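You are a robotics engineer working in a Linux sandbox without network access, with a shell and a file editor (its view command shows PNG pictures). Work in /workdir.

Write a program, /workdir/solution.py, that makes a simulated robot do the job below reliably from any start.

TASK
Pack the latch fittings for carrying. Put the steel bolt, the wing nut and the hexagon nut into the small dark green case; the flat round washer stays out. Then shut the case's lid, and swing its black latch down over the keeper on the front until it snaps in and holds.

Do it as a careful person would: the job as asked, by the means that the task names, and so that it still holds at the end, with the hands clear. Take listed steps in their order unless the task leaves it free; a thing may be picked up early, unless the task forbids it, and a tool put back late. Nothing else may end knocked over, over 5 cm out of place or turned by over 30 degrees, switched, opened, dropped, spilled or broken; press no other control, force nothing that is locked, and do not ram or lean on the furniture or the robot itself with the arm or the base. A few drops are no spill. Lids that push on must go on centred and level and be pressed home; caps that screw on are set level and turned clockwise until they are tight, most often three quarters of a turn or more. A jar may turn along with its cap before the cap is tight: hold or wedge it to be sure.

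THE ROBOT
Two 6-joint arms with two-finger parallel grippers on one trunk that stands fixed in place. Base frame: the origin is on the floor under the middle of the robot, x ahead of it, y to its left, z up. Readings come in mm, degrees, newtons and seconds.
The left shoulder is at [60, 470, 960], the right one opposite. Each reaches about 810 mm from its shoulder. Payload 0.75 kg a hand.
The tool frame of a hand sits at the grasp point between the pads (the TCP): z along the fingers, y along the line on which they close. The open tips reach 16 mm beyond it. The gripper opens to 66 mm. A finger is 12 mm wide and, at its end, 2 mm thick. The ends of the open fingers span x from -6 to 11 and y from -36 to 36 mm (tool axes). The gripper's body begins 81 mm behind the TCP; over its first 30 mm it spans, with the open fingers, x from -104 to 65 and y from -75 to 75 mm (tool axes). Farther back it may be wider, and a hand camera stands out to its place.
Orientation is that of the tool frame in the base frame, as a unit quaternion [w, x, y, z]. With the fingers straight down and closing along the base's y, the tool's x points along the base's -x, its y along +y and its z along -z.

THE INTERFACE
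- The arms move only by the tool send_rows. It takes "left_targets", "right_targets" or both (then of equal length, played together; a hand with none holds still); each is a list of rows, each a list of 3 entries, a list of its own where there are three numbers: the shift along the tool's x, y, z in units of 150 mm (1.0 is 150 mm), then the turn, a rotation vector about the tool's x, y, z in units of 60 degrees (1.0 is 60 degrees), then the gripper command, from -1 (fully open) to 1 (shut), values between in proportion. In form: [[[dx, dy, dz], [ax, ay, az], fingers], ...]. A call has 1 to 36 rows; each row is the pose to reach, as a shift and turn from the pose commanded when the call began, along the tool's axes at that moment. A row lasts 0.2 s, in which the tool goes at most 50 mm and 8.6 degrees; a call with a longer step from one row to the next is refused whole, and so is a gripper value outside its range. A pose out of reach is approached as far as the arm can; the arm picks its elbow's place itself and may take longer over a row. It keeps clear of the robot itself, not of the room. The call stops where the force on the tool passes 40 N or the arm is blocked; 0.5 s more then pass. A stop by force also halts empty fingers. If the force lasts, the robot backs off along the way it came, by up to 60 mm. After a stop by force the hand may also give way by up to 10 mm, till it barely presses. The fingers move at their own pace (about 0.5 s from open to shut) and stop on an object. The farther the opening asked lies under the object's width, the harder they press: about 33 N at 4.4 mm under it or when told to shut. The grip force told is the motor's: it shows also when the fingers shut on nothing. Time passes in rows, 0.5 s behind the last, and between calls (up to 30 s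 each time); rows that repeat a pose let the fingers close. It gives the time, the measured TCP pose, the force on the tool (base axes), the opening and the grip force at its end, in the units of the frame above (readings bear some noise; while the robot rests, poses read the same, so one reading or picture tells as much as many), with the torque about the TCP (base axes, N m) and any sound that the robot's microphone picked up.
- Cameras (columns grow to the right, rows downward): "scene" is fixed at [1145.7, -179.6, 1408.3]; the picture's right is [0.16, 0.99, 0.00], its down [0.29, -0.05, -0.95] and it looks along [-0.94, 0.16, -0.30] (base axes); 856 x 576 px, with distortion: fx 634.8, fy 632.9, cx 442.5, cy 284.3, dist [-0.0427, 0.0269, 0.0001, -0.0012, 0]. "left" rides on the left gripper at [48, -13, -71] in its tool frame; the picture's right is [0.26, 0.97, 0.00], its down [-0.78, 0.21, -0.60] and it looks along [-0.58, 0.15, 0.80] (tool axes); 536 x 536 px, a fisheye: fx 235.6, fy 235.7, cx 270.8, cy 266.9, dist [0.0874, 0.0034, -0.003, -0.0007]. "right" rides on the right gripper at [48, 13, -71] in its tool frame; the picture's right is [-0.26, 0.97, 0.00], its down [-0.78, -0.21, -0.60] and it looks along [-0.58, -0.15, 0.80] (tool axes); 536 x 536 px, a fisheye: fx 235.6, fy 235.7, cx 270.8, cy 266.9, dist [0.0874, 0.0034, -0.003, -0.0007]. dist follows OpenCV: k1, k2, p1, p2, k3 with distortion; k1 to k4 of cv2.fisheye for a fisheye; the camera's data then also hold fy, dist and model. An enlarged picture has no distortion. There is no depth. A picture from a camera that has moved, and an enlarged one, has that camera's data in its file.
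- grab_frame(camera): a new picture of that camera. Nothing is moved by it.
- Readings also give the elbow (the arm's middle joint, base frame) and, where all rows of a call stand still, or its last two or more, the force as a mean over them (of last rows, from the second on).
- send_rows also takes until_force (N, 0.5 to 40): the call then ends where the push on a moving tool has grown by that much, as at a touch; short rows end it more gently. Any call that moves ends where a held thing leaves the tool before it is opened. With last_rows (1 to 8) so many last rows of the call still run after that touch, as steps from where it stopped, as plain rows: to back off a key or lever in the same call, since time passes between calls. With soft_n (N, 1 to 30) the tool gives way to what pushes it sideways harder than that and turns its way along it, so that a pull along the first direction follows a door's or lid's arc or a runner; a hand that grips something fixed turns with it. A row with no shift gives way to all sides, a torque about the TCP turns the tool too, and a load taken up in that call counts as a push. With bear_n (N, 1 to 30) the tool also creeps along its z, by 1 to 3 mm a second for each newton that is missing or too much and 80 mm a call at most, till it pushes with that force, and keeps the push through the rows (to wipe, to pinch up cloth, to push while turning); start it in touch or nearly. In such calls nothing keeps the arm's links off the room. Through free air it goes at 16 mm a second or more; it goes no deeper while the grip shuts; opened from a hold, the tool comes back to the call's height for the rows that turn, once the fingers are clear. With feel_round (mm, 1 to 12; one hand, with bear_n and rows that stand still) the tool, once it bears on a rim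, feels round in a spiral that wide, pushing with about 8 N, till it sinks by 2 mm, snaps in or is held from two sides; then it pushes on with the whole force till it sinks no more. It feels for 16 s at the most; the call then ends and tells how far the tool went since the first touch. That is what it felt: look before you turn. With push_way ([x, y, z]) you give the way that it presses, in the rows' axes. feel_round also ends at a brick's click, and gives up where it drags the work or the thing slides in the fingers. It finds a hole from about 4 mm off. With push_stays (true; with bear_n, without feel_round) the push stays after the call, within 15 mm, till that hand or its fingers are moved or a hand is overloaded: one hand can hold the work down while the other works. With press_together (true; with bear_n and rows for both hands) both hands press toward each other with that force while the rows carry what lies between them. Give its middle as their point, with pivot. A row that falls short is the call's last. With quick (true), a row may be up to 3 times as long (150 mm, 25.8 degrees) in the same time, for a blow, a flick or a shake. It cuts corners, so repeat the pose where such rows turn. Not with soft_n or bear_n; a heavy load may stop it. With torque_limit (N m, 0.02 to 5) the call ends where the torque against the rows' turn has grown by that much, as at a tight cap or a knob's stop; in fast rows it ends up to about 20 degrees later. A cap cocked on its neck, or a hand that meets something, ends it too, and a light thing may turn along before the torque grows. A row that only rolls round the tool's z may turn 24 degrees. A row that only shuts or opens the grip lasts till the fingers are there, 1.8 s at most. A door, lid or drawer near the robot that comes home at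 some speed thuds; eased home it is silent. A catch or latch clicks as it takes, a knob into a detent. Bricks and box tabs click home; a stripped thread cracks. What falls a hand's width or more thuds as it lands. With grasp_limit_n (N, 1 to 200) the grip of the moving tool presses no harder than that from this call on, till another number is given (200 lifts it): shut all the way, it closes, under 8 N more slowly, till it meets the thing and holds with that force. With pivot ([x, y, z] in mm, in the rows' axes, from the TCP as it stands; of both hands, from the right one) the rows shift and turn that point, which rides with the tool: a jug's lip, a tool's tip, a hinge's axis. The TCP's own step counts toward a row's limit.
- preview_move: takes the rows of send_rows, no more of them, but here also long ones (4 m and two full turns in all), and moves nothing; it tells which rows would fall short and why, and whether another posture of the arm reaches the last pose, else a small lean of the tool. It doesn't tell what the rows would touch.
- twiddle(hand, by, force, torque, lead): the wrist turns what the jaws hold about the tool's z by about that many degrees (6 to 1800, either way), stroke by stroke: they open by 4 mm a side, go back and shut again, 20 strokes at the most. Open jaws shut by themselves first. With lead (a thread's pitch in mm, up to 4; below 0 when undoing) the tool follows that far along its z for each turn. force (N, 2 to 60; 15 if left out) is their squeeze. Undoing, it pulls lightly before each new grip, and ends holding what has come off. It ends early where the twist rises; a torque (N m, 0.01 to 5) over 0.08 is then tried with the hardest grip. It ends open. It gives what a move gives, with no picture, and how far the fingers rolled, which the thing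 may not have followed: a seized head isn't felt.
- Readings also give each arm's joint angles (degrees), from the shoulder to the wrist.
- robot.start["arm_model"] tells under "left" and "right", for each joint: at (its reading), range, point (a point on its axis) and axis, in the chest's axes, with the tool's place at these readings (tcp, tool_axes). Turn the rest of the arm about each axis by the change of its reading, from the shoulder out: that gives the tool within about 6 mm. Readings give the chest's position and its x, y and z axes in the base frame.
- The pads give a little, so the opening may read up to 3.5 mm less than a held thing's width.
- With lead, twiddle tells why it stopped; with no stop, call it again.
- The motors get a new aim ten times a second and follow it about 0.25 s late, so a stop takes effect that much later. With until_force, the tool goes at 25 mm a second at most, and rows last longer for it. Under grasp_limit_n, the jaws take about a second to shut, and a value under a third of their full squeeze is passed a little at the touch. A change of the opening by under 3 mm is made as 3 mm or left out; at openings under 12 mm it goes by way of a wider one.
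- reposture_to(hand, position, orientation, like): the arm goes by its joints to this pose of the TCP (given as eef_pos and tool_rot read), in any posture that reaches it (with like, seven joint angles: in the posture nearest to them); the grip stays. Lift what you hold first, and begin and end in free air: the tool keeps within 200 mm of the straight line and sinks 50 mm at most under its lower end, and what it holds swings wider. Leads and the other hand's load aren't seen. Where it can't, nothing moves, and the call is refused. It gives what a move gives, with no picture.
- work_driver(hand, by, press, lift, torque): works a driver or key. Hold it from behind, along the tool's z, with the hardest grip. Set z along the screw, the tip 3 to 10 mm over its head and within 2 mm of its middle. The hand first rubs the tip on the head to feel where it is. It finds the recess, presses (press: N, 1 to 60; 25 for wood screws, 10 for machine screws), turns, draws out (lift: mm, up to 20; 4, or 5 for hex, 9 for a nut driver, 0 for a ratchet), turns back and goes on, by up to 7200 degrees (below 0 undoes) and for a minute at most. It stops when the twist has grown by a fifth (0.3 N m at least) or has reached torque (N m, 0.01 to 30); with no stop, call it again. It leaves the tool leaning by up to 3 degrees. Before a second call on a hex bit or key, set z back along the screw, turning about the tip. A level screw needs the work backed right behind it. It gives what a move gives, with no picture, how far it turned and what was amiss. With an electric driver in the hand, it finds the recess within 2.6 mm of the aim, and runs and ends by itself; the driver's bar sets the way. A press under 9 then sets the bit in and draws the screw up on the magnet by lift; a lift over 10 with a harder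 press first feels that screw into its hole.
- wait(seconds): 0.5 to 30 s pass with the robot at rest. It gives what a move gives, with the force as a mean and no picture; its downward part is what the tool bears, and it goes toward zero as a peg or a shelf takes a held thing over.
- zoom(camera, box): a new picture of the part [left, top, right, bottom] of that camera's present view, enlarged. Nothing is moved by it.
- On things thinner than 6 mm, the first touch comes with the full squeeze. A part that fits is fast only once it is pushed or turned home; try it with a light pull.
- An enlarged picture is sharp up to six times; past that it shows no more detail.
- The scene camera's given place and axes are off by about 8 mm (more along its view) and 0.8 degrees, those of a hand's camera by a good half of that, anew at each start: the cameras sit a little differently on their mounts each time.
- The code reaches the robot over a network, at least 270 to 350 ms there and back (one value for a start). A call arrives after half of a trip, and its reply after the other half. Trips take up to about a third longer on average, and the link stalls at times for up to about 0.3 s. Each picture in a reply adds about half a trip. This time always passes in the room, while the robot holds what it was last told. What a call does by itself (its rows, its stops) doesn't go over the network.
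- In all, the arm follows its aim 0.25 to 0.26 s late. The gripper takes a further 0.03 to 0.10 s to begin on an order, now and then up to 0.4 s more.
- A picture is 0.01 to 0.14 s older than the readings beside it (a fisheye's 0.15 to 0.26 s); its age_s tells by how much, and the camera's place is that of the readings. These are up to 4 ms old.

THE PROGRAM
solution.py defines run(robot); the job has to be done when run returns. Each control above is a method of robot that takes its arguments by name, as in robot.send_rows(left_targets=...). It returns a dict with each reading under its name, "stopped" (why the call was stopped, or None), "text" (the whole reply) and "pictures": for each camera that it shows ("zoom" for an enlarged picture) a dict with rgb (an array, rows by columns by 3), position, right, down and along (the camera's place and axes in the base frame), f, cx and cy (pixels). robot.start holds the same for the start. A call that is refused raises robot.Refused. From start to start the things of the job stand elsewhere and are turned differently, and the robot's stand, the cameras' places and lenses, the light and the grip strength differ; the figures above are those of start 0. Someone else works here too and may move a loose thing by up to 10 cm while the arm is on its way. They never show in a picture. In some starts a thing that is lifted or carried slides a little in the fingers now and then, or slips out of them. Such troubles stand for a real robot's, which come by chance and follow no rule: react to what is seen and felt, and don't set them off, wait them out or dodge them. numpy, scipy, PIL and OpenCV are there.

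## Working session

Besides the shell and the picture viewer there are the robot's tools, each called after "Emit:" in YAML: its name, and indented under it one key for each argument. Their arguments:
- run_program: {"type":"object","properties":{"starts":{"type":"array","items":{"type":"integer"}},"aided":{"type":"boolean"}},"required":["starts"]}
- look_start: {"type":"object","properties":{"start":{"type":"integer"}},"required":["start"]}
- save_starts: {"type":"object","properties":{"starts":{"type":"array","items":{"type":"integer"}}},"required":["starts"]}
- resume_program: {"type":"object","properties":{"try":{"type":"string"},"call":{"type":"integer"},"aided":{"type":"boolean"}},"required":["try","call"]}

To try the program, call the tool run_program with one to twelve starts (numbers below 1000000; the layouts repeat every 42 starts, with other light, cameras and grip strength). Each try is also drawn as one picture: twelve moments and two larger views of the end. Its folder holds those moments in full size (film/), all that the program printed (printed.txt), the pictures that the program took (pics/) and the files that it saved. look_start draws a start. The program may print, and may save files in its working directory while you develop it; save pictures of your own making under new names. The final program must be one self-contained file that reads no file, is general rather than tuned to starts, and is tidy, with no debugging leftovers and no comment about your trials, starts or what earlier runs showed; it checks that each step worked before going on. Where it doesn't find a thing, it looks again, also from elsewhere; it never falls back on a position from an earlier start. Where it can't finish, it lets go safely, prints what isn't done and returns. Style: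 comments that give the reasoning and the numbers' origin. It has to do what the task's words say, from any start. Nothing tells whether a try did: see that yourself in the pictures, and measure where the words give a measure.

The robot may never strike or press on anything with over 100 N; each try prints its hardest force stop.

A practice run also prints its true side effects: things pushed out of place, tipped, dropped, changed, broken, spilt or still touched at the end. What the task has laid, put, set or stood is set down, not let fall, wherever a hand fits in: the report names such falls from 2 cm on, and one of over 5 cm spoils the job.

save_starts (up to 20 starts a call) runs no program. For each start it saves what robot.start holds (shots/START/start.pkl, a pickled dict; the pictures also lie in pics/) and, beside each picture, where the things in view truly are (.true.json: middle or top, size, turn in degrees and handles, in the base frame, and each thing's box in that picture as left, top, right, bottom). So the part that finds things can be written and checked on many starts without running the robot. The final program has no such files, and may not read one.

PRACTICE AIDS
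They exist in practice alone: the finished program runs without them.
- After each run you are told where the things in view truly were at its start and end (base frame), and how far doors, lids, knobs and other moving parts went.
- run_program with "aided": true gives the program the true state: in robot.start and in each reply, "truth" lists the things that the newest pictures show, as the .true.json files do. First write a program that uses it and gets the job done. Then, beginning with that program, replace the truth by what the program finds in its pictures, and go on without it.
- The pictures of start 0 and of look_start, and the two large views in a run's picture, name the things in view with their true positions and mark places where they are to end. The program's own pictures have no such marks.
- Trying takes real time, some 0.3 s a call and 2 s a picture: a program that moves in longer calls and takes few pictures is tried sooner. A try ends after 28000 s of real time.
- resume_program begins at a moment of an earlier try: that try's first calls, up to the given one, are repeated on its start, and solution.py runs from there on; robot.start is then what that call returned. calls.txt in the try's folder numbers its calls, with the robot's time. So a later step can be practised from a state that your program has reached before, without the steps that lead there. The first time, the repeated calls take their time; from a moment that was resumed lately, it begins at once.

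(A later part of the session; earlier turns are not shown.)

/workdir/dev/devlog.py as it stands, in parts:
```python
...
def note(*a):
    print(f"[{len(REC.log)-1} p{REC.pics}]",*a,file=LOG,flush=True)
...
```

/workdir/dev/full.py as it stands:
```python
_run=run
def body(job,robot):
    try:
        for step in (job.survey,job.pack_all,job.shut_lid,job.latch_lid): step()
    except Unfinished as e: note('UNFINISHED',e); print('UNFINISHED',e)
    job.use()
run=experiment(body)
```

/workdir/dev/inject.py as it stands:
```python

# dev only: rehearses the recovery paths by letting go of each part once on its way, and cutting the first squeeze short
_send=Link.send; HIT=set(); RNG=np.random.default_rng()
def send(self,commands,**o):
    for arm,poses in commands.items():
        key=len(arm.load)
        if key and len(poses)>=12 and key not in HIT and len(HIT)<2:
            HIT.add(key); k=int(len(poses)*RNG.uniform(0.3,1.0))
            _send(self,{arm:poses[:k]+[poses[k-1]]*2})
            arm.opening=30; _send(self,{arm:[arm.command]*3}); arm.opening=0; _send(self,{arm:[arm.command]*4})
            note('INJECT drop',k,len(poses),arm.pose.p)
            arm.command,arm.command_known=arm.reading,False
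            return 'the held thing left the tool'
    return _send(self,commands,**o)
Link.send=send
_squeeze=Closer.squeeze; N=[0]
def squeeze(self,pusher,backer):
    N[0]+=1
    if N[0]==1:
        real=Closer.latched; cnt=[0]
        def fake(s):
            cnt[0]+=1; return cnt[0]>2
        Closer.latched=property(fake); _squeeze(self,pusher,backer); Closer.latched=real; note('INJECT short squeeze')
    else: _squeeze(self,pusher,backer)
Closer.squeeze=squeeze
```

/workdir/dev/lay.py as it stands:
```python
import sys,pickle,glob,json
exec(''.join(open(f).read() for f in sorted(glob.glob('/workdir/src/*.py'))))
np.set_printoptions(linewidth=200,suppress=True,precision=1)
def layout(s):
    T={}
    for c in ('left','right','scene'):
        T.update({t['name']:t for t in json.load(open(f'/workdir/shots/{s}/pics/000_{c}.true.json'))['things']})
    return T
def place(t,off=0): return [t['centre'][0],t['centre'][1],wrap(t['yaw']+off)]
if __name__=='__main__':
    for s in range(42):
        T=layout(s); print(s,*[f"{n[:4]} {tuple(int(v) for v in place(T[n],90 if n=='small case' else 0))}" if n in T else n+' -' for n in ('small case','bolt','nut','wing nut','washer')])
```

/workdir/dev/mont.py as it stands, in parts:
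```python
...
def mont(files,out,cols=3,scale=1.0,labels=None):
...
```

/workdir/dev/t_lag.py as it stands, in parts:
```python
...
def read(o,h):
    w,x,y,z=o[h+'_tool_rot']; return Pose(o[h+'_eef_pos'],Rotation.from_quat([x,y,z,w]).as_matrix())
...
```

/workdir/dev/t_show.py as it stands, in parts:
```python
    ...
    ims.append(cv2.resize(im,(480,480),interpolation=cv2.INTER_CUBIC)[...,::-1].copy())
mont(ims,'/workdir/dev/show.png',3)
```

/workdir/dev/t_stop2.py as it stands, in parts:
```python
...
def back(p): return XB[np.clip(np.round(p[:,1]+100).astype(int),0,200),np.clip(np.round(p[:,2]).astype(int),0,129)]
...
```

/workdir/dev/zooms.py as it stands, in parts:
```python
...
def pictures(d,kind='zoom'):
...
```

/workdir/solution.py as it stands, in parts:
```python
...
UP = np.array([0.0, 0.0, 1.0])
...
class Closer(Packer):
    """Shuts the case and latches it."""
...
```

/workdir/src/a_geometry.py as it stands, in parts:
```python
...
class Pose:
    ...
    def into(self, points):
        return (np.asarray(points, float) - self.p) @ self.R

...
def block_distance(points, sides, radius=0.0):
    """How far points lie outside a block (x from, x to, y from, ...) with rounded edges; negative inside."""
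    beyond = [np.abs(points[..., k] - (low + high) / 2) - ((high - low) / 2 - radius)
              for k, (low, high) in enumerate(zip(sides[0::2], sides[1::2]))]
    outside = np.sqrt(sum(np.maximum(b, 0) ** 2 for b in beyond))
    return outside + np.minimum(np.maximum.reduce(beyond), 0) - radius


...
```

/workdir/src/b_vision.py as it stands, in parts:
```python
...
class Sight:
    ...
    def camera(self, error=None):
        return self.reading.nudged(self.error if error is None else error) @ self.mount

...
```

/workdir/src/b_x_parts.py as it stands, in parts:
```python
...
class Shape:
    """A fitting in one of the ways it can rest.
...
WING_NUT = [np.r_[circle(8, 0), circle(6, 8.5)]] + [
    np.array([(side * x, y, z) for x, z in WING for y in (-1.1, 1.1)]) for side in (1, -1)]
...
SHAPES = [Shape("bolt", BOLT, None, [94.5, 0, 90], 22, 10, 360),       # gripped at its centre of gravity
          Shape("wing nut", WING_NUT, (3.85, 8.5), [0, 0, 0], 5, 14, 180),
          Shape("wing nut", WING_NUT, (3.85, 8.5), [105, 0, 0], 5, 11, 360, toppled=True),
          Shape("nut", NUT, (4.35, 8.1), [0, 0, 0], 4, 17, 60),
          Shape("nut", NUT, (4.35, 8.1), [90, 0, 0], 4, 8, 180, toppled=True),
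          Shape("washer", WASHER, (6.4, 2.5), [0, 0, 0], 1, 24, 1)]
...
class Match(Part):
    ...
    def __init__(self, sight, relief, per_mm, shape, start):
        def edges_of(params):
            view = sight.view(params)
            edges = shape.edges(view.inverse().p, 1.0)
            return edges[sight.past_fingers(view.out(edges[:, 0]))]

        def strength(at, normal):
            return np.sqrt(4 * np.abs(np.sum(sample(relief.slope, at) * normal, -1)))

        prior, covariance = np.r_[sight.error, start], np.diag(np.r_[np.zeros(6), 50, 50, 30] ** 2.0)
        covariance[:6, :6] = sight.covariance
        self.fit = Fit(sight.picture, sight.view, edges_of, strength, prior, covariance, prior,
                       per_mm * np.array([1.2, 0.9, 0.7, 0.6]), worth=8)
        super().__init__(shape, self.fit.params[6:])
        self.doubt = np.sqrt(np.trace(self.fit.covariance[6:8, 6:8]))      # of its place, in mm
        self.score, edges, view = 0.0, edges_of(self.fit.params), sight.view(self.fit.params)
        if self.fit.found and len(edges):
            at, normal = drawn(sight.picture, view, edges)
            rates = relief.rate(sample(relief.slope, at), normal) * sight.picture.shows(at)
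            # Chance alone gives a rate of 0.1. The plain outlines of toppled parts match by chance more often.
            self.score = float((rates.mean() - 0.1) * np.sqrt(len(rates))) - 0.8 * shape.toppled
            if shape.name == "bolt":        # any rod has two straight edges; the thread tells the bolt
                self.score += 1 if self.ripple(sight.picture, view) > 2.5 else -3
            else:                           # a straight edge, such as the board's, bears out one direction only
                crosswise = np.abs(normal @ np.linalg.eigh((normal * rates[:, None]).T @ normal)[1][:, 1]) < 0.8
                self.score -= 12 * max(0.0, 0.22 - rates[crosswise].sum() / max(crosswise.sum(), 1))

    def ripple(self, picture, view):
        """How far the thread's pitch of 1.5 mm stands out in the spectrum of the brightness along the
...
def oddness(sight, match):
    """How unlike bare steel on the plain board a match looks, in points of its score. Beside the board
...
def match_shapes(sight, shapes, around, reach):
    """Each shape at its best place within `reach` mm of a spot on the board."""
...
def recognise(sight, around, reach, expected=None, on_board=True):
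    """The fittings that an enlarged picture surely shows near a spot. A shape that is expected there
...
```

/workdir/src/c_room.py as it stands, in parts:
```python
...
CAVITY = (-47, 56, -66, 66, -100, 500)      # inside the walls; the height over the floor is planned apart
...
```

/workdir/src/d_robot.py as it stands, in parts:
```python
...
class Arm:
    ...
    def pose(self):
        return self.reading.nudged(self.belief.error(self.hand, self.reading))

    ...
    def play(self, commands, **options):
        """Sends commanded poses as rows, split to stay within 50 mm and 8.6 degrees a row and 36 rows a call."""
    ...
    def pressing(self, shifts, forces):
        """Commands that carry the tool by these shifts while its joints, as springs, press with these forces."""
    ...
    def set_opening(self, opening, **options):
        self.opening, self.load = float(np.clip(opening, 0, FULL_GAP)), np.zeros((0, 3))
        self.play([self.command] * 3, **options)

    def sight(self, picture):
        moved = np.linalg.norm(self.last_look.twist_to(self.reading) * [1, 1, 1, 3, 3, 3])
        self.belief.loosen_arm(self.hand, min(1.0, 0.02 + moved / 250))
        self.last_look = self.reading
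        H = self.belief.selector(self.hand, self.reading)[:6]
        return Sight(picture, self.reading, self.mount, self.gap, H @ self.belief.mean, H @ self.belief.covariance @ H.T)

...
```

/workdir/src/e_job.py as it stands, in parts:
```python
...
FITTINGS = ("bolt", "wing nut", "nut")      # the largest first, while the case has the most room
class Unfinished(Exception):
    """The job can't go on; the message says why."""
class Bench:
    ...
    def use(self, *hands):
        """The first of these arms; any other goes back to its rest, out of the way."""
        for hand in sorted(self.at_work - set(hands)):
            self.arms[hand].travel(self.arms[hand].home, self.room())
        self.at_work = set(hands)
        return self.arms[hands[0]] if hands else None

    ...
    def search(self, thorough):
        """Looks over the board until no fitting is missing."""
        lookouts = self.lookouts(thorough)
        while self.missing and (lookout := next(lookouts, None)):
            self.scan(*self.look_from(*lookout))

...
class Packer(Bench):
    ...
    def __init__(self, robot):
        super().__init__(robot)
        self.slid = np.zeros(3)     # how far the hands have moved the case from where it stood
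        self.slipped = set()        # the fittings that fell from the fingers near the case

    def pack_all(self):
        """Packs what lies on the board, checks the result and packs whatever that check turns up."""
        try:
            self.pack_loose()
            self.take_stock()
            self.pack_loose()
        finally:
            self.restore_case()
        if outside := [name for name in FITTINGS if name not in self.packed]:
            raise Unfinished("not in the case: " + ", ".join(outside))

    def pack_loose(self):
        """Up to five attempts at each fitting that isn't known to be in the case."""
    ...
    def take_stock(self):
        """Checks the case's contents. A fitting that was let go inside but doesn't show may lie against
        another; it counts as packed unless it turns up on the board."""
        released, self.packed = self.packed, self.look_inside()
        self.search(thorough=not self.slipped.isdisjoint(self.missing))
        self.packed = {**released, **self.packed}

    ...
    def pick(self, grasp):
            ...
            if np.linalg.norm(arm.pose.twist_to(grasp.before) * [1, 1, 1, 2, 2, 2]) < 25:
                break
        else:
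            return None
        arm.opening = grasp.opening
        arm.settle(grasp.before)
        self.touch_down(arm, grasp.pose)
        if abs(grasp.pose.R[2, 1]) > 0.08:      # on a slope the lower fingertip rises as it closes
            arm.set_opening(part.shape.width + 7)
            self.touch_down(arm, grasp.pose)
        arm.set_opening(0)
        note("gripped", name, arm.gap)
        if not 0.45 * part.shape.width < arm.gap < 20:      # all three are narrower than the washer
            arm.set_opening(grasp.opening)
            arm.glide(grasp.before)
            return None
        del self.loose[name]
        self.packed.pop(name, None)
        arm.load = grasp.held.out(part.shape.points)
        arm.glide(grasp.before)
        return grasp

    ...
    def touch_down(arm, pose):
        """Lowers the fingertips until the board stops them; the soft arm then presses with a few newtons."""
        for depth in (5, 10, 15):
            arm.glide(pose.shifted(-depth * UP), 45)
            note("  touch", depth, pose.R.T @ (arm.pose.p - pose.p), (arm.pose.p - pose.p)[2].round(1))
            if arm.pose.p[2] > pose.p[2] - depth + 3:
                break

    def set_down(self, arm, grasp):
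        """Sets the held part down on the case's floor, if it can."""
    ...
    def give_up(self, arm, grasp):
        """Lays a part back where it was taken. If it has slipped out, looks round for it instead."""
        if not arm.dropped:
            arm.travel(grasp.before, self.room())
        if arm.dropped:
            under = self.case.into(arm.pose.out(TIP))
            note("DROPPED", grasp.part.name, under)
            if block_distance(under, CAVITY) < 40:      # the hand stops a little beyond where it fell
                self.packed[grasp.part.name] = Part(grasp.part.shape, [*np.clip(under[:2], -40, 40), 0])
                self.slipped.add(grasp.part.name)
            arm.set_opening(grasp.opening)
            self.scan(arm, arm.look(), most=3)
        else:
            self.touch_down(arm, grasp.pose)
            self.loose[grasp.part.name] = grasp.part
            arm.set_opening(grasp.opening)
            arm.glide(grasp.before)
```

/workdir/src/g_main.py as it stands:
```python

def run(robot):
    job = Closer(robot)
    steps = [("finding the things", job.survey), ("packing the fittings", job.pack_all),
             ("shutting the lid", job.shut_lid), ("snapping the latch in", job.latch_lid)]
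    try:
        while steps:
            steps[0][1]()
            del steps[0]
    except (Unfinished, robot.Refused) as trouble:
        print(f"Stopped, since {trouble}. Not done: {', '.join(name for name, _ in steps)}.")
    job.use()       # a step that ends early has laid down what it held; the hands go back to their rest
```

```bash
cd /workdir && cat dev/zooms.py; cat dev/t_miss.py; ls dev
```

```text
exec(open('/workdir/dev/lay.py').read().split("if __name__")[0])
import re
sys.path.insert(0,'/workdir/dev'); from mont import mont
def pictures(d,kind='zoom'):
    L=pickle.load(open(f'/workdir/runs/{d}/log.pkl','rb')); S=pickle.load(open(f'/workdir/runs/{d}/snaps.pkl','rb'))
    fs=[f for f in sorted(glob.glob(f'/workdir/runs/{d}/pics/*.png')) if not f.split('/')[-1].startswith('000')]
    notes=open(f'/workdir/runs/{d}/notes.txt').read(); last=L[0][2]; n=0; known={t['name']:t for t in last.get('truth') or []}
    for i,(name,kw,o) in enumerate(L):
        if name=='send_rows': last=o
        if name in('zoom','grab_frame'):
            f=fs[n]; n+=1; known.update({t['name']:t for t in o.get('truth') or []})
            if name!=kind: continue
            h=kw['camera']; s=S[i-1] if kind=='zoom' else S[i]; B=Belief(); B.mean=np.array(s['mean']); B.covariance=np.array(s['cov'])
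            w,x,y,z=last[h+'_tool_rot']; rd=Pose(last[h+'_eef_pos'],Rotation.from_quat([x,y,z,w]).as_matrix())
            B.loosen_arm(h,min(1.0,0.02+np.linalg.norm(Pose(*s['arms'][h]['last_look']).twist_to(rd)*[1,1,1,3,3,3])/250))
            H=B.selector(h,rd)[:6]; data=json.load(open(f[:-4]+'.json')); data['rgb']=cv2.imread(f)[...,::-1]
            sight=Sight(Picture(data),rd,Pose(*s['arms'][h]['mount']),last[h+'_finger_gap'],H@B.mean,H@B.covariance@H.T)
            m=re.search(rf'\[{i} p{n}\] examine \w+ \[\s*(\S+)\s+(\S+?)\s*\]',notes)
            yield dict(run=d,call=i,pic=n,sight=sight,spot=m and np.array([float(m[1]),float(m[2])]),truth=dict(known),case=B.case,lid=s['lid'],hand=h)
exec(open('/workdir/dev/zooms.py').read())
from multiprocessing import Pool
def work(d):
    out=[]
    for Z in pictures(d):
        if Z['spot'] is None: continue
        near=[t for n,t in Z['truth'].items() if n in ('bolt','nut','wing nut','washer') and np.linalg.norm(np.subtract(t['centre'][:2],Z['spot']))<24 and t['centre'][2]<935 and block_distance(Z['case'].into(t['centre']),CAVITY)>0]
        line=[l for l in open(f'/workdir/runs/{d}/notes.txt') if l.startswith(f"[{Z['call']} p{Z['pic']}] examine")][0]
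        got={m[0]:(m[1]=='True',float(m[2]),np.array([float(m[3]),float(m[4])])) for m in re.findall(r"\('([a-z ]+)', (\w+), ([\d.]+), array\(\[\s*(\S+?)\s*,\s*(\S+?)\s*,",line)}
        bad=[f"MISS {t['name']}" for t in near if t['name'] not in got]+[f"FALSE {n} {g[:2]}" for n,g in got.items() if n not in Z['truth'] or np.linalg.norm(g[2]-Z['truth'][n]['centre'][:2])>32 or g[0]!=(Z['truth'][n]['tilt']>45 and Z['truth'][n]['tilt']<135)]+[f"WEAK {n} {g[1]}" for n,g in got.items() if g[1]<3.9]
        if bad:
            ms=match_shapes(Z['sight'],SHAPES,Z['spot'],28)
            dist=np.linalg.norm(Z['sight'].camera().p-[*Z['spot'],921])
            txt=f"{d} p{Z['pic']} d{dist:.0f} {bad} "+' '.join(f"{m.name}{'T'*m.shape.toppled} {m.score:.1f}-{oddness(Z['sight'],m):.1f}" for m in ms if m.score>2.5)
            out.append((txt,Z['sight'].picture.rgb.astype(np.uint8),f"{d[4:]} p{Z['pic']} {bad[0]}"))
    return out
if __name__=='__main__':
    with Pool(2) as p: R=sum(p.map(work,[g.split('/')[-1] for a in sys.argv[1:] for g in sorted(glob.glob(f'/workdir/runs/{a}_*'))],1),[])
    for i,r in enumerate(R): print(i,r[0])
    ims=[cv2.putText(cv2.resize(r[1],(250,250),interpolation=cv2.INTER_AREA),f'{i} '+r[2],(2,14),0,0.42,(255,0,0),1) for i,r in enumerate(R[:36])]
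    ims+=[np.zeros((250,250,3),np.uint8)]*(-len(ims)%6)
    cv2.imwrite('/workdir/dev/miss.png',np.vstack([np.hstack(ims[i:i+6]) for i in range(0,len(ims),6)])[...,::-1])
_snap.py
armerr.pkl
armerr.py
armfit.py
base.py
bench.pkl
bench0.pkl
build.sh
calls.py
casefit.pkl
devlog.py
ds.py
exp1.py
exp10.py
exp11.py
exp12.py
exp13.py
exp14.py
exp15.py
exp16.py
exp17.py
exp2.py
exp3.py
exp4.py
exp5.py
exp6.py
exp7.py
exp8.py
exp9.py
fitcase.py
fitfinger.py
full.py
geo.py
grid.py
inject.py
lag.npy
lag2.py
lag3.py
latchm.py
lay.py
m0.png
m1.png
miss.png
mont.py
n.sh
rows.py
show.png
show_fits.py
snap.py
stiff.py
stiff2.py
t_axis.py
t_bench.py
t_case.py
t_close.py
t_close2.py
t_dims.py
t_edge.py
t_false.py
t_fitvar.py
t_fp.py
t_fp2.py
t_fp3.py
t_hold.py
t_lag.py
t_lid.py
t_marks.py
t_match.py
t_miss.py
t_plan.py
t_rip.py
t_show.py
t_stall.py
t_stop.py
t_stop2.py
t_white.py
table.py
verdict.py
zooms.py
```

```bash
cd /workdir && cat dev/lay.py | head -12; cat > dev/t_top.py <<'E'
exec(open('/workdir/dev/zooms.py').read())
from multiprocessing import Pool
C=[Shape("wing nut", WING_NUT, (3.85, 8.5), [a, 0, 0], 5, 11, 360 if a<180 else 180, toppled=True) for a in (105,114,180)]
def work(d):
    out=[]
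    for Z in pictures(d):
        t=Z['truth'].get('wing nut')
        if Z['spot'] is None or not t or t['tilt']<30 or t['centre'][2]>935 or np.linalg.norm(np.subtract(t['centre'][:2],Z['spot']))>34: continue
        ms=match_shapes(Z['sight'],C+[SHAPES[1],SHAPES[3]],Z['spot'],28)
        out.append((f"{d} p{Z['pic']} tilt {t['tilt']} d{np.linalg.norm(Z['sight'].camera().p-[*Z['spot'],921]):.0f} "+' '.join(f"{m.score:.1f}-{oddness(Z['sight'],m):.1f}" for m in ms),Z['sight'].picture.rgb.astype(np.uint8)))
    return out
if __name__=='__main__':
    with Pool(2) as p: R=sum(p.map(work,[g.split('/')[-1] for g in sorted(glob.glob('/workdir/runs/035_*'))],1),[])
    for r in R: print(r[0])
    ims=[cv2.resize(r[1],(300,300),interpolation=cv2.INTER_AREA)[...,::-1].copy() for r in R[:12]]
    mont(ims,'/workdir/dev/show.png',4)
E
python dev/t_top.py
```

```text
import sys,pickle,glob,json
exec(''.join(open(f).read() for f in sorted(glob.glob('/workdir/src/*.py'))))
np.set_printoptions(linewidth=200,suppress=True,precision=1)
def layout(s):
    T={}
    for c in ('left','right','scene'):
        T.update({t['name']:t for t in json.load(open(f'/workdir/shots/{s}/pics/000_{c}.true.json'))['things']})
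    return T
def place(t,off=0): return [t['centre'][0],t['centre'][1],wrap(t['yaw']+off)]
if __name__=='__main__':
    for s in range(42):
        T=layout(s); print(s,*[f"{n[:4]} {tuple(int(v) for v in place(T[n],90 if n=='small case' else 0))}" if n in T else n+' -' for n in ('small case','bolt','nut','wing nut','washer')])
035_start10 p30 tilt 114 d640 4.2-0.1 5.3-0.6 0.4-0.4 1.5-0.2 1.6-1.2
035_start10 p31 tilt 114 d138 2.9-0.0 6.0-0.0 0.0-1.8 0.1-0.0 0.6-0.0
035_start25 p27 tilt 114 d234 2.1-0.1 3.1-0.1 1.0-0.2 0.6-0.4 1.2-0.3
035_start25 p38 tilt 114 d416 2.7-0.2 4.7-0.1 0.1-0.8 0.9-0.2 0.8-0.2
035_start25 p61 tilt 114 d173 3.6-0.0 5.9-0.0 0.7-0.0 2.0-0.0 0.6-0.0
035_start25 p68 tilt 114 d160 3.3-0.0 4.1-0.0 0.8-0.2 1.0-0.3 -0.1-0.1
035_start25 p70 tilt 114 d217 3.7-0.4 6.2-0.3 -1.1-inf -0.3-2.7 0.9-1.1
035_start25 p73 tilt 114 d163 3.6-0.4 5.2-0.4 -2.1-1.0 0.4-1.4 0.7-0.8
035_start58 p21 tilt 180 d159 -0.7-0.0 -0.7-0.0 5.4-0.0 0.5-0.4 4.3-0.1
035_start58 p33 tilt 180 d403 0.2-0.4 2.0-0.1 6.5-0.0 0.4-0.7 3.1-0.1
035_start58 p55 tilt 180 d202 -1.7-1.7 0.6-1.6 4.3-0.5 -0.1-0.4 1.8-0.9
035_start58 p56 tilt 180 d193 0.7-0.1 -0.7-0.6 4.0-0.6 -1.5-2.5 2.0-1.0
035_start58 p71 tilt 180 d216 -1.8-2.2 -1.8-2.0 5.7-0.3 -0.8-2.2 2.9-0.1
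035_start58 p91 tilt 180 d599 0.3-1.3 0.3-2.0 5.0-1.9 0.1-1.7 2.5-2.2
035_start58 p95 tilt 180 d561 -0.1-1.9 -0.8-inf 4.8-1.9 0.3-1.7 2.2-2.2
035_start58 p97 tilt 180 d394 0.5-0.2 1.5-0.2 6.7-0.0 0.4-1.1 3.3-0.3
035_start58 p105 tilt 180 d399 0.1-0.5 1.7-0.0 6.1-0.0 1.7-0.7 3.2-0.0
035_start58 p125 tilt 180 d401 0.2-0.4 2.1-0.0 6.5-0.0 0.5-0.7 3.0-0.1
035_start58 p143 tilt 180 d402 0.1-0.1 2.0-0.1 6.4-0.0 0.9-0.7 3.1-0.1
035_start58 p164 tilt 180 d193 -1.0-0.5 0.4-0.5 3.9-0.6 -0.3-1.2 2.3-1.0
035_start58 p165 tilt 180 d203 0.0-3.9 -0.8-0.8 3.8-0.5 0.3-0.5 1.8-0.9
035_start58 p182 tilt 180 d216 -2.1-1.0 -0.0-0.1 6.0-0.2 0.0-1.4 3.1-0.2
035_start58 p203 tilt 180 d600 -0.1-2.0 0.3-2.5 4.9-2.0 0.3-1.8 2.4-2.2
035_start58 p210 tilt 180 d396 0.8-0.3 1.7-0.2 6.7-0.0 0.1-1.1 3.0-0.4
035_start58 p218 tilt 180 d399 0.1-0.7 1.6-0.0 6.2-0.0 1.9-0.5 2.9-0.0
```

```bash
cd /workdir && python - <<'E'
import re
p='src/b_x_parts.py'; s=open(p).read()
s=s.replace('''          Shape("wing nut", WING_NUT, (3.85, 8.5), [105, 0, 0], 5, 11, 360, toppled=True),
''','''          Shape("wing nut", WING_NUT, (3.85, 8.5), [114, 0, 0], 5, 11, 360, toppled=True),      # on hub and wing tips
          Shape("wing nut", WING_NUT, (3.85, 8.5), [180, 0, 0], 5, 14, 180, toppled=True),
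''')
open(p,'w').write(s)
E
cat > dev/t_all.py <<'E'
exec(open('/workdir/dev/zooms.py').read())
from multiprocessing import Pool
def work(d):
    out=[]; n=0
    for Z in pictures(d):
        if Z['spot'] is None: continue
        n+=1
        got=recognise(Z['sight'],Z['spot'],28)
        near=[t for k,t in Z['truth'].items() if k in ('bolt','nut','wing nut','washer') and np.linalg.norm(np.subtract(t['centre'][:2],Z['spot']))<24 and t['centre'][2]<935 and t['centre'][2]>915 and block_distance(Z['case'].into(t['centre']),CAVITY)>0]
        dist=np.linalg.norm(Z['sight'].camera().p-[*Z['spot'],921])
        bad=[f"MISS {t['name']}" for t in near if t['name'] not in [g.name for g in got] and dist<450]
        bad+=[f"FALSE {g.name}{SHAPES.index(g.shape)} {g.score:.1f} {g.place}" for g in got if g.name not in Z['truth'] or np.linalg.norm(g.place[:2]-Z['truth'][g.name]['centre'][:2])>40 or (g.name!='bolt' and g.name!='nut' and g.shape.toppled!=(Z['truth'][g.name]['tilt']>45))]
        if bad: out.append((f"{d} p{Z['pic']} d{dist:.0f} {bad}",cv2.resize(Z['sight'].picture.rgb.astype(np.uint8),(250,250),interpolation=cv2.INTER_AREA)))
    return out,n
if __name__=='__main__':
    with Pool(2) as p: Q=p.map(work,[g.split('/')[-1] for a in sys.argv[1:] for g in sorted(glob.glob(f'/workdir/runs/{a}*'))],1)
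    R=sum((q[0] for q in Q),[]); print(sum(q[1] for q in Q),'zooms')
    for i,r in enumerate(R): print(i,r[0])
    ims=[cv2.putText(r[1].copy(),f'{i}',(2,16),0,0.6,(255,0,0),2) for i,r in enumerate(R[:30])]
    ims+=[np.zeros((250,250,3),np.uint8)]*(-len(ims)%6)
    cv2.imwrite('/workdir/dev/miss.png',np.vstack([np.hstack(ims[i:i+6]) for i in range(0,len(ims),6)])[...,::-1])
E
sed -i "s/examine \\\\w+ \\\\\[\\\\s\*(\\\\S+)\\\\s+(\\\\S+?)\\\\s\*\\\\\]/&/" dev/zooms.py; time OMP_NUM_THREADS=1 python dev/t_all.py 033_ 034_ 035_start58 035_start25 > dev/t_all.txt 2>&1; cat dev/t_all.txt
```

```text
Still running in the background as job /tmp/bash_jobs.1000/eeb811dc8ecc (pid 10091).
```

```bash
cd /workdir; ls /tmp/bash_jobs.1000/eeb811dc8ecc; cat /tmp/bash_jobs.1000/eeb811dc8ecc/rc 2>/dev/null; pgrep -af t_all; cat dev/t_all.txt; grep -n "114\|\[180" src/b_x_parts.py
```

```text
pid
rc
stderr
stdout
waiter
0
792 zooms
0 033_start11 p12 d478 ['FALSE bolt0 3.2 [649.6 417.6  85.4]']
1 033_start15 p27 d152 ['MISS nut']
2 033_start6 p16 d149 ['MISS wing nut']
3 034_start30 p20 d150 ['MISS wing nut']
4 034_start30 p22 d146 ['MISS wing nut']
5 034_start31 p33 d159 ['MISS nut']
6 035_start58 p31 d536 ['FALSE bolt0 3.6 [671.  403.7  87.4]']
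7 035_start58 p122 d534 ['FALSE bolt0 3.3 [666.5 401.7  92. ]']
8 035_start25 p27 d234 ['MISS wing nut']
56:          Shape("wing nut", WING_NUT, (3.85, 8.5), [114, 0, 0], 5, 11, 360, toppled=True),      # on hub and wing tips
57:          Shape("wing nut", WING_NUT, (3.85, 8.5), [180, 0, 0], 5, 14, 180, toppled=True),
```

View /workdir/dev/miss.png

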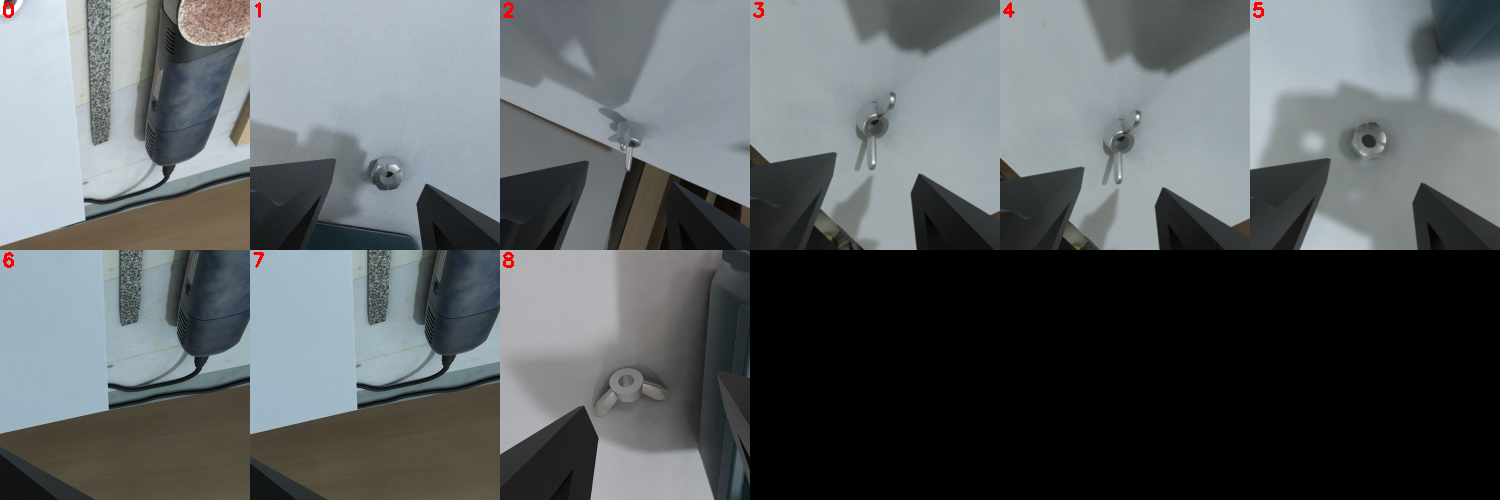

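```bash
cd /workdir && python - <<'E'
import glob,re,numpy as np,collections
close=collections.defaultdict(list); far=collections.defaultdict(list); miss=[]
for d in sorted(glob.glob('runs/03[345]_*')):
    want=None
    for l in open(d+'/notes.txt'):
        m=re.search(r'\] grasp ([a-z ]+) (left|right)',l)
        if m: want=m[1]
        if '] examine' in l:
            got={g[0]:float(g[2]) for g in re.findall(r"\('([a-z ]+)', (\w+), ([\d.]+),",l)}
            if want:
                if want in got: close[want].append(got[want])
                else: miss.append((d[5:],want,l[:12].strip()))
                want=None
            else:
                for k,v in got.items(): far[k].append(v)
for k,v in close.items(): print('close',k,len(v),np.sort(v)[:8],np.median(v))
for k,v in far.items(): print('far',k,len(v),np.sort(v)[:8],np.median(v))
print(miss)
E
grep -v "\] case" runs/034_start30/notes.txt | sed -n '/grasp wing nut/,/gripped wing/p' | cut -c1-170
```

```text
close bolt 36 [4.  4.8 4.9 5.  5.1 5.5 5.5 5.9] 6.5
close wing nut 34 [3.7 3.8 4.  4.2 4.3 4.4 4.4 4.6] 5.55
close nut 32 [3.9 4.2 4.3 4.3 4.4 4.5 4.6 4.6] 4.9
far wing nut 40 [3.3 3.6 3.7 4.1 4.6 4.6 4.6 4.9] 5.8
far washer 31 [3.7 6.  6.  6.  6.1 6.2 6.2 6.2] 6.6
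far nut 34 [3.6 3.7 3.9 4.  4.1 4.2 4.2 4.3] 4.7
far bolt 46 [3.2 3.3 3.6 4.2 4.5 4.5 5.3 5.3] 6.35
[('033_start16', 'bolt', '[21 p14] exa'), ('034_start27', 'nut', '[76 p22] exa'), ('034_start30', 'wing nut', '[43 p20] exa'), ('034_start31', 'wing nut', '[38 p16] exa'), ('034_start36', 'bolt', '[19 p12] exa'), ('034_start37', 'bolt', '[22 p15] exa'), ('034_start38', 'wing nut', '[50 p19] exa'), ('034_start40', 'wing nut', '[50 p21] exa'), ('035_start25', 'nut', '[156 p76] ex'), ('035_start3', 'bolt', '[24 p16] exa'), ('035_start58', 'wing nut', '[33 p16] exa')]
[41 p19] grasp wing nut left 1.7 [-126.6   -8.9   16.6] 33 11
[43 p20]    TRUE bolt [433.0, 59.0, 1023.0] -> [443.0, 45.0, 932.0] 179.0 60
[43 p20] examine left [315.2 -87.8] []
[45 p22] examine left [319.5 -81.5] []
[46 p23] examine left [ 462.  -123.5] []
[47 p24] examine left [331.5 -39.5] []
[48 p25] examine left [450. -65.] [('washer', False, 3.7, array([ 507.7, -105.8,   -0.2]), 11)]
[51 p27] examine left [ 318. -104.] [('wing nut', False, 4.6, array([319.6, -91.6,  53.4]), 9)]
[52 p28] examine left [384.  -75.5] []
[53 p29] examine left [370.5 106. ] []
[54 p30] examine left [567. 385.] []
[55 p31] examine left [318. 373.] []
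[56 p32] examine left [ 258.  -138.5] []
[56 p32] grasp wing nut left 1.9 [-102.9  -19.    11.4] 37 11
[58 p33] examine left [319.6 -91.6] [('wing nut', False, 4.6, array([321.8, -78.7,  56.9]), 10)]
[62 p33]   touch 5 [-2.1  2.1 -5.7] 6.3
[64 p33]   touch 5 [-4.   1.6 -3.8] 5.0
[65 p33] gripped wing nut 2.0
[67 p33] grasp wing nut left 1.7 [ 61.5   4.8 -15.4] 30 12
[70 p34]    TRUE wing nut [324.0, -83.0, 931.0] -> [328.0, -74.0, 931.0] -99.0 0
[70 p34] examine left [321.8 -78.7] [('wing nut', False, 6.9, array([324.3, -67. ,  81.7]), 11)]
[72 p35] examine left [324.3 -67. ] [('wing nut', False, 6.8, array([324.2, -67.4,  82. ]), 11)]
[74 p35]   touch 5 [ 1.5 -2.3 -5.9] 6.4
[76 p35]   touch 5 [ 2.2 -1.6 -4.4] 4.9
[77 p35] gripped wing nut 11.7
```

```bash
cd /workdir && python - <<'E'
def edit(p,*pairs):
    s=open(p).read()
    for a,b in pairs:
        assert s.count(a)==1,(p,a,s.count(a)); s=s.replace(a,b)
    open(p,'w').write(s)
edit('src/b_x_parts.py',('self.score += 1 if self.ripple(sight.picture, view) > 2.5 else -3','self.score += 0.5 if self.ripple(sight.picture, view) > 2.5 else -3'))
edit('src/d_robot.py',('''        self.play([self.command] * 3, **options)
''','''        for _ in range(2):      # a stop by force halts the fingers too
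            if not self.play([self.command] * 3, **options):
                break
'''))
edit('src/e_job.py',('''        self.slipped = set()        # the fittings that fell from the fingers near the case
''','''        self.slipped = set()        # the fittings that fell from the fingers over the case and weren't seen since
'''),
('''        """Packs what lies on the board, checks the result and packs whatever that check turns up."""
        try:
            self.pack_loose()
            self.take_stock()
            self.pack_loose()
        finally:
''','''        """Packs what lies on the board and checks the result, until that check turns up nothing more."""
        try:
            for _ in range(3):
                self.pack_loose()
                self.take_stock()
                if self.loose.keys().isdisjoint(FITTINGS):
                    break
        finally:
'''),
('''            raise Unfinished("not in the case: " + ", ".join(outside))
''','''            raise Unfinished("these are not in the case: " + ", ".join(outside))
        for name in sorted(self.slipped):
            print(f"The {name} slipped out over the case and wasn't seen again. It may not be inside.")
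'''),
('''        self.search(thorough=not self.slipped.isdisjoint(self.missing))
''','''        self.slipped -= self.packed.keys()
        self.search(thorough=bool(self.slipped))
'''),
('''            arm.set_opening(part.shape.width + 7)
            self.touch_down(arm, grasp.pose)
''','''            arm.set_opening(part.shape.width + 7)
            self.touch_down(arm, arm.pose)
'''),
('''        self.packed.pop(name, None)
''','''        self.packed.pop(name, None)
        self.slipped.discard(name)
'''),
('''        """Lowers the fingertips until the board stops them; the soft arm then presses with a few newtons."""
''','''        """Lowers the fingertips until the board stops them, then lets up until they press with a few newtons."""
'''),
('''            if arm.pose.p[2] > pose.p[2] - depth + 3:
                break
''','''            if arm.pose.p[2] > pose.p[2] - depth + 3:
                break
        arm.play(arm.pressing([np.zeros(3)], [-3 * UP]))
'''))
edit('src/e_job.py',('''            if block_distance(under, CAVITY) < 40:      # the hand stops a little beyond where it fell
''','''            if block_distance(under, CAVITY) < 40:      # the hand stops a little beyond where it fell
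'''))
open('src/g_main.py','w').write('''

def run(robot):
    job = Closer(robot)
    steps = [("finding the things", job.survey), ("packing the fittings", job.pack_all),
             ("shutting the lid", job.shut_lid), ("snapping the latch in", job.latch_lid)]
    try:
        while steps:
            steps[0][1]()
            del steps[0]
        print("The fittings are packed, the lid is shut and the latch has clicked in.")
    except Exception as trouble:        # whatever the cause, the hands must still get clear
        print(f"Stopped: {trouble}. Not done: {', '.join(name for name, _ in steps)}.")
    try:
        job.use()       # a step that ends early has laid down what it held; the hands go back to their rest
    except robot.Refused as trouble:
        print(f"The hands could not go back to their rest: {trouble}")
''')
open('src/a_doc.txt','w').write('''"""Packs the bolt, the wing nut and the hexagon nut into the small case, shuts its lid and latches it.

The arms are soft and their readings lie some millimetres and degrees off, so every touch is prepared
by a close look with the hand's own camera, in which a model's edges are fitted to the picture.

1. Survey: each hand looks over its half of the board and finds the case and the fittings. The washer
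   is recognised too, so that it is neither taken for a nut nor pushed away.
2. Packing: a fitting is looked at again from close by, pinched with the fingertips on the board and set
   down on the case's floor. Where no hand reaches both, the case is slid nearer and later slid back.
   A look into the case, and over the board for whatever doesn't show there, checks the result.
3. Lid: one hand leads it down by the open latch and eases it home. A picture tells that it is shut.
4. Latch: one hand backs the light case, the other swings the latch down and presses until it clicks.
"""
''')
E
cat > dev/final.sh <<'E'
#!/bin/sh
cd /workdir && (cat src/a_doc.txt; cat src/*.py | grep -v '^ *note(') > solution.py && python -c "import ast;ast.parse(open('solution.py').read())"
E
chmod +x dev/final.sh; dev/final.sh; python -m pyflakes solution.py 2>&1 | head; grep -n "note(\|REC" solution.py; awk 'length>130' solution.py | wc -l; wc -l solution.py; dev/build.sh dev/devlog.py dev/inject.py dev/full.py
```

```text
python3.13: No module named pyflakes
0
1843 solution.py
```

Emit:
run_program:
  starts: [58,23,25,15]
  aided: true

```text
start 58: the program ran to its end; ended at 621 s after 233 calls; force stops 0; side effects: none; picture: runs/036_start58/film.png
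truly, at the start (base frame, mm): bolt middle [337.0, 265.0, 930.0], turned 176.0 degrees; small case middle [359.0, 15.0, 958.0], turned -84.0 degrees; wing nut middle [479.0, -172.0, 931.0], turned 30.0 degrees; nut middle [547.0, 170.0, 925.0], turned -71.0 degrees; small case lid middle [461.0, 25.0, 1054.0], turned to 105.0 degrees (shut 0.0, open 105.0); small case latch middle [480.0, 27.0, 1139.0], turned to 80.0 degrees (shut 0.0, open 80.0); glue spreader middle [575.0, 655.0, 1021.0], turned -65.0 degrees; used sanding disc middle [535.0, 505.0, 851.0], turned -90.0 degrees; grinder pad middle [535.0, 505.0, 844.0], turned to 0.0 degrees (shut 0.0, open 360.0); cut-off glue bottle middle [575.0, 655.0, 885.0], turned -90.0 degrees
truly, at the end (base frame, mm): bolt middle [244.0, 219.0, 766.0], turned 2.0 degrees; small case middle [377.0, 12.0, 958.0], turned -78.0 degrees; small case lid middle [382.0, 13.0, 1015.0], turned to -0.0 degrees (shut 0.0, open 105.0); small case latch middle [310.0, -3.0, 987.0], turned to -0.0 degrees (shut 0.0, open 80.0); used sanding disc middle [535.0, 505.0, 851.0], turned -90.0 degrees
truly, parts that move: small case lid turns from 0 (shut) to 105 (open) degrees: 105 at the start, -0 to 105 on the way, -0 at the end; small case latch turns from 0 (shut) to 80 (open) degrees: 80 at the start, -0 to 80 on the way, -0 at the end; grinder pad turns from 0 (shut) to 360 (open) degrees: 0 at the start, 0 to 0 on the way, 0 at the end
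The bolt slipped out over the case and wasn't seen again. It may not be inside.
['bolt', 'wing nut', 'nut'] ['click'] 234 120 1295

start 23: the program ran to its end; ended at 443 s after 161 calls; force stops 0; side effects: none; picture: runs/036_start23/film.png
truly, at the start (base frame, mm): bolt middle [306.0, 244.0, 930.0], turned 66.0 degrees; small case middle [410.0, 49.0, 958.0], turned -92.0 degrees; wing nut middle [501.0, -112.0, 931.0], turned -122.0 degrees; nut middle [501.0, 167.0, 925.0], turned 30.0 degrees; small case lid middle [513.0, 46.0, 1054.0], turned to 105.0 degrees (shut 0.0, open 105.0); small case latch middle [531.0, 45.0, 1139.0], turned to 80.0 degrees (shut 0.0, open 80.0); glue spreader middle [575.0, 605.0, 1021.0], turned -65.0 degrees; used sanding disc middle [535.0, 455.0, 851.0], turned -90.0 degrees; grinder pad middle [535.0, 455.0, 844.0], turned to 0.0 degrees (shut 0.0, open 360.0); cut-off glue bottle middle [575.0, 605.0, 885.0], turned -90.0 degrees; washer middle [500.0, -160.0, 922.0], turned -90.0 degrees; laminate chip middle [390.0, -315.0, 751.0], turned -30.0 degrees; laminate chip middle [475.0, 535.0, 751.0], turned -65.0 degrees
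truly, at the end (base frame, mm): bolt middle [423.0, 62.0, 934.0], turned 6.0 degrees; small case middle [413.0, 36.0, 958.0], turned -87.0 degrees; wing nut middle [416.0, 42.0, 930.0], turned 32.0 degrees; nut middle [432.0, 30.0, 929.0], turned 105.0 degrees; small case lid middle [418.0, 37.0, 1015.0], turned to -0.0 degrees (shut 0.0, open 105.0); small case latch middle [344.0, 33.0, 987.0], turned to -0.0 degrees (shut 0.0, open 80.0); used sanding disc middle [535.0, 455.0, 851.0], turned -90.0 degrees; cut-off glue bottle middle [575.0, 605.0, 885.0], turned -90.0 degrees; washer middle [500.0, -160.0, 922.0], turned -90.0 degrees; laminate chip middle [390.0, -315.0, 751.0], turned -30.0 degrees
truly, parts that move: small case lid turns from 0 (shut) to 105 (open) degrees: 105 at the start, -0 to 105 on the way, -0 at the end; small case latch turns from 0 (shut) to 80 (open) degrees: 80 at the start, 0 to 80 on the way, -0 at the end; grinder pad turns from 0 (shut) to 360 (open) degrees: 0 at the start, 0 to 0 on the way, 0 at the end
['bolt', 'wing nut', 'nut'] ['click'] 162 40 933

start 25: the program ran to its end; ended at 560 s after 211 calls; force stops 0; side effects: none; picture: runs/036_start25/film.png
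truly, at the start (base frame, mm): bolt middle [292.0, 135.0, 930.0], turned -6.0 degrees; small case middle [379.0, -4.0, 958.0], turned -82.0 degrees; wing nut middle [351.0, -123.0, 931.0], turned -36.0 degrees; nut middle [366.0, 163.0, 925.0], turned 111.0 degrees; small case lid middle [481.0, 10.0, 1054.0], turned to 105.0 degrees (shut 0.0, open 105.0); small case latch middle [499.0, 13.0, 1139.0], turned to 80.0 degrees (shut 0.0, open 80.0); glue spreader middle [575.0, 555.0, 1021.0], turned -65.0 degrees; used sanding disc middle [535.0, 405.0, 851.0], turned -90.0 degrees; grinder pad middle [535.0, 405.0, 844.0], turned to 0.0 degrees (shut 0.0, open 360.0); cut-off glue bottle middle [575.0, 555.0, 885.0], turned -90.0 degrees; washer middle [500.0, -210.0, 922.0], turned -90.0 degrees; laminate chip middle [390.0, -365.0, 751.0], turned -30.0 degrees; laminate chip middle [475.0, 485.0, 751.0], turned -65.0 degrees
truly, at the end (base frame, mm): bolt middle [381.0, 30.0, 934.0], turned 16.0 degrees; small case middle [373.0, -2.0, 958.0], turned -75.0 degrees; wing nut middle [385.0, -28.0, 930.0], turned -6.0 degrees; nut middle [378.0, 7.0, 929.0], turned -166.0 degrees; small case lid middle [378.0, -1.0, 1015.0], turned to -0.0 degrees (shut 0.0, open 105.0); small case latch middle [307.0, -20.0, 987.0], turned to -0.0 degrees (shut 0.0, open 80.0); used sanding disc middle [535.0, 405.0, 851.0], turned -90.0 degrees; grinder pad middle [535.0, 405.0, 844.0], turned to 0.0 degrees (shut 0.0, open 360.0); cut-off glue bottle middle [575.0, 555.0, 885.0], turned -90.0 degrees; washer middle [500.0, -210.0, 922.0], turned -90.0 degrees; laminate chip middle [390.0, -365.0, 751.0], turned -30.0 degrees; laminate chip middle [475.0, 485.0, 751.0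], turned -65.0 degrees
truly, parts that move: small case lid turns from 0 (shut) to 105 (open) degrees: 105 at the start, -0 to 105 on the way, -0 at the end; small case latch turns from 0 (shut) to 80 (open) degrees: 80 at the start, -0 to 80 on the way, -0 at the end; grinder pad turns from 0 (shut) to 360 (open) degrees: 0 at the start, 0 to 0 on the way, 0 at the end; grinder switch slides from 0 (shut) to 11 (open) mm: 0 at the start, 0 to 0 on the way, 0 at the end
['bolt', 'wing nut', 'nut'] ['click'] 212 67 1226

start 15: the program ran to its end; ended at 536 s after 207 calls; force stops 0; side effects: none; picture: runs/036_start15/film.png
truly, at the start (base frame, mm): bolt middle [466.0, 230.0, 930.0], turned 106.0 degrees; small case middle [468.0, -6.0, 958.0], turned -81.0 degrees; wing nut middle [382.0, -240.0, 931.0], turned -121.0 degrees; nut middle [414.0, 150.0, 925.0], turned 25.0 degrees; small case lid middle [570.0, 10.0, 1054.0], turned to 105.0 degrees (shut 0.0, open 105.0); small case latch middle [588.0, 13.0, 1139.0], turned to 80.0 degrees (shut 0.0, open 80.0); glue spreader middle [575.0, 555.0, 1021.0], turned -65.0 degrees; used sanding disc middle [535.0, 405.0, 851.0], turned -90.0 degrees; grinder pad middle [535.0, 405.0, 844.0], turned to 0.0 degrees (shut 0.0, open 360.0); cut-off glue bottle middle [575.0, 555.0, 885.0], turned -90.0 degrees; washer middle [500.0, -210.0, 922.0], turned -90.0 degrees; laminate chip middle [390.0, -365.0, 751.0], turned -30.0 degrees; laminate chip middle [475.0, 485.0, 751.0], turned -65.0 degrees
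truly, at the end (base frame, mm): bolt middle [479.0, 12.0, 934.0], turned -84.0 degrees; small case middle [465.0, -1.0, 958.0], turned -79.0 degrees; nut middle [506.0, 23.0, 933.0], turned -99.0 degrees; small case lid middle [470.0, 0.0, 1015.0], turned to -0.0 degrees (shut 0.0, open 105.0); small case latch middle [398.0, -14.0, 987.0], turned to -0.0 degrees (shut 0.0, open 80.0); used sanding disc middle [535.0, 405.0, 851.0], turned -90.0 degrees; grinder pad middle [535.0, 405.0, 844.0], turned to 0.0 degrees (shut 0.0, open 360.0); washer middle [501.0, -210.0, 922.0], turned -90.0 degrees; cut-off glue bottle middle [575.0, 555.0, 885.0], turned -90.0 degrees; laminate chip middle [390.0, -365.0, 751.0], turned -30.0 degrees
truly, parts that move: small case lid turns from 0 (shut) to 105 (open) degrees: 105 at the start, -0 to 105 on the way, -0 at the end; small case latch turns from 0 (shut) to 80 (open) degrees: 80 at the start, -0 to 80 on the way, -0 at the end; grinder pad turns from 0 (shut) to 360 (open) degrees: 0 at the start, 0 to 0 on the way, 0 at the end
['bolt', 'wing nut', 'nut'] ['click'] 208 66 1128
```

```bash
cd /workdir && python dev/verdict.py 036; grep -H "INJECT drop\|DROPPED\|gripped" runs/036_*/notes.txt | sed 's#runs/036_##; s#/notes.txt##' | cut -c1-100; grep -A3 "DROPPED bolt" runs/036_start58/notes.txt | cut -c1-140
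```

```text
start15 IN [(16, 10, 13), (35, -38, 9), (44, 15, 12)] case moved 6 2 washer 1 slides 2 drops 2 sweeps 1 latch 2 thud 0 exam 39 calls 208
start23 IN [(11, 25, 13), (3, 5, 9), (18, -6, 8)] case moved 13 5 washer 0 slides 2 drops 2 sweeps 1 latch 2 thud 3 exam 16 calls 162
start25 IN [(16, 28, 13), (4, -28, 9), (7, 7, 8)] case moved 6 7 washer 0 slides 2 drops 2 sweeps 1 latch 2 thud 3 exam 38 calls 212
start58 OUT? [(-87, 230, -155), (13, 56, 14), (0, 13, 8)] case moved 18 6 washer 0 slides 0 drops 2 sweeps 1 latch 2 thud 0 exam 87 calls 234
start15:[31 p20] gripped bolt 8.2
start15:[35 p20] INJECT drop 9 28 [ 467.4  185.5 1046.4]
start15:[35 p20] DROPPED bolt [ 37.4 187.1 109.3]
start15:[47 p25] gripped bolt 8.4
start15:[66 p27] gripped wing nut 11.6
start15:[70 p27] INJECT drop 11 34 [ 422.  -185.5 1019. ]
start15:[70 p27] DROPPED wing nut [ -71.8 -178.2   82.3]
start15:[83 p32] gripped wing nut 10.9
start15:[110 p36] gripped nut 15.3
start23:[26 p15] gripped bolt 8.4
start23:[30 p15] INJECT drop 6 18 [ 324.4  202.7 1048.2]
start23:[30 p15] DROPPED bolt [-86.6 156.9 111.3]
start23:[41 p20] gripped bolt 8.4
start23:[67 p24] gripped wing nut 11.6
start23:[71 p24] INJECT drop 25 36 [ 366.6  -53.7 1083.4]
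start23:[71 p24] DROPPED wing nut [ 14.6 -65.9 147.1]
start23:[83 p26] gripped nut 15.4
start25:[36 p22] gripped bolt 8.3
start25:[56 p24] gripped wing nut 11.8
start25:[60 p24] INJECT drop 18 33 [ 386.9 -154.7 1049.8]
start25:[60 p24] DROPPED wing nut [ -27.1 -144.5  114.3]
start25:[83 p31] gripped wing nut 10.0
start25:[87 p31] INJECT drop 24 31 [ 354.9  -53.7 1073.3]
start25:[87 p31] DROPPED wing nut [  5.9 -85.9 136.3]
start25:[99 p36] gripped wing nut 9.7
start25:[119 p38] gripped nut 15.4
start58:[33 p20] gripped bolt 8.4
start58:[37 p20] INJECT drop 23 32 [ 355.3  109.9 1079.6]
start58:[37 p20] DROPPED bolt [  5.   98.4 142.7]
start58:[46 p22] gripped wing nut 11.6
start58:[50 p22] INJECT drop 31 35 [ 370.3  -51.8 1084.7]
start58:[50 p22] DROPPED wing nut [  9.1 -70.2 149. ]
start58:[62 p24] gripped nut 15.4
[37 p20] DROPPED bolt [  5.   98.4 142.7]
[39 p21]    TRUE bolt [351.0, 214.0, 930.0] -> [244.0, 219.0, 766.0] 2.0 131
[39 p21] grasp wing nut right 0.5 [29.7  0.2 -0. ] 43 29
[42 p22] examine right [ 482.5 -170.5] [('wing nut', False, 6.8, array([ 482.5, -172. ,   29.4]), 10)]
```

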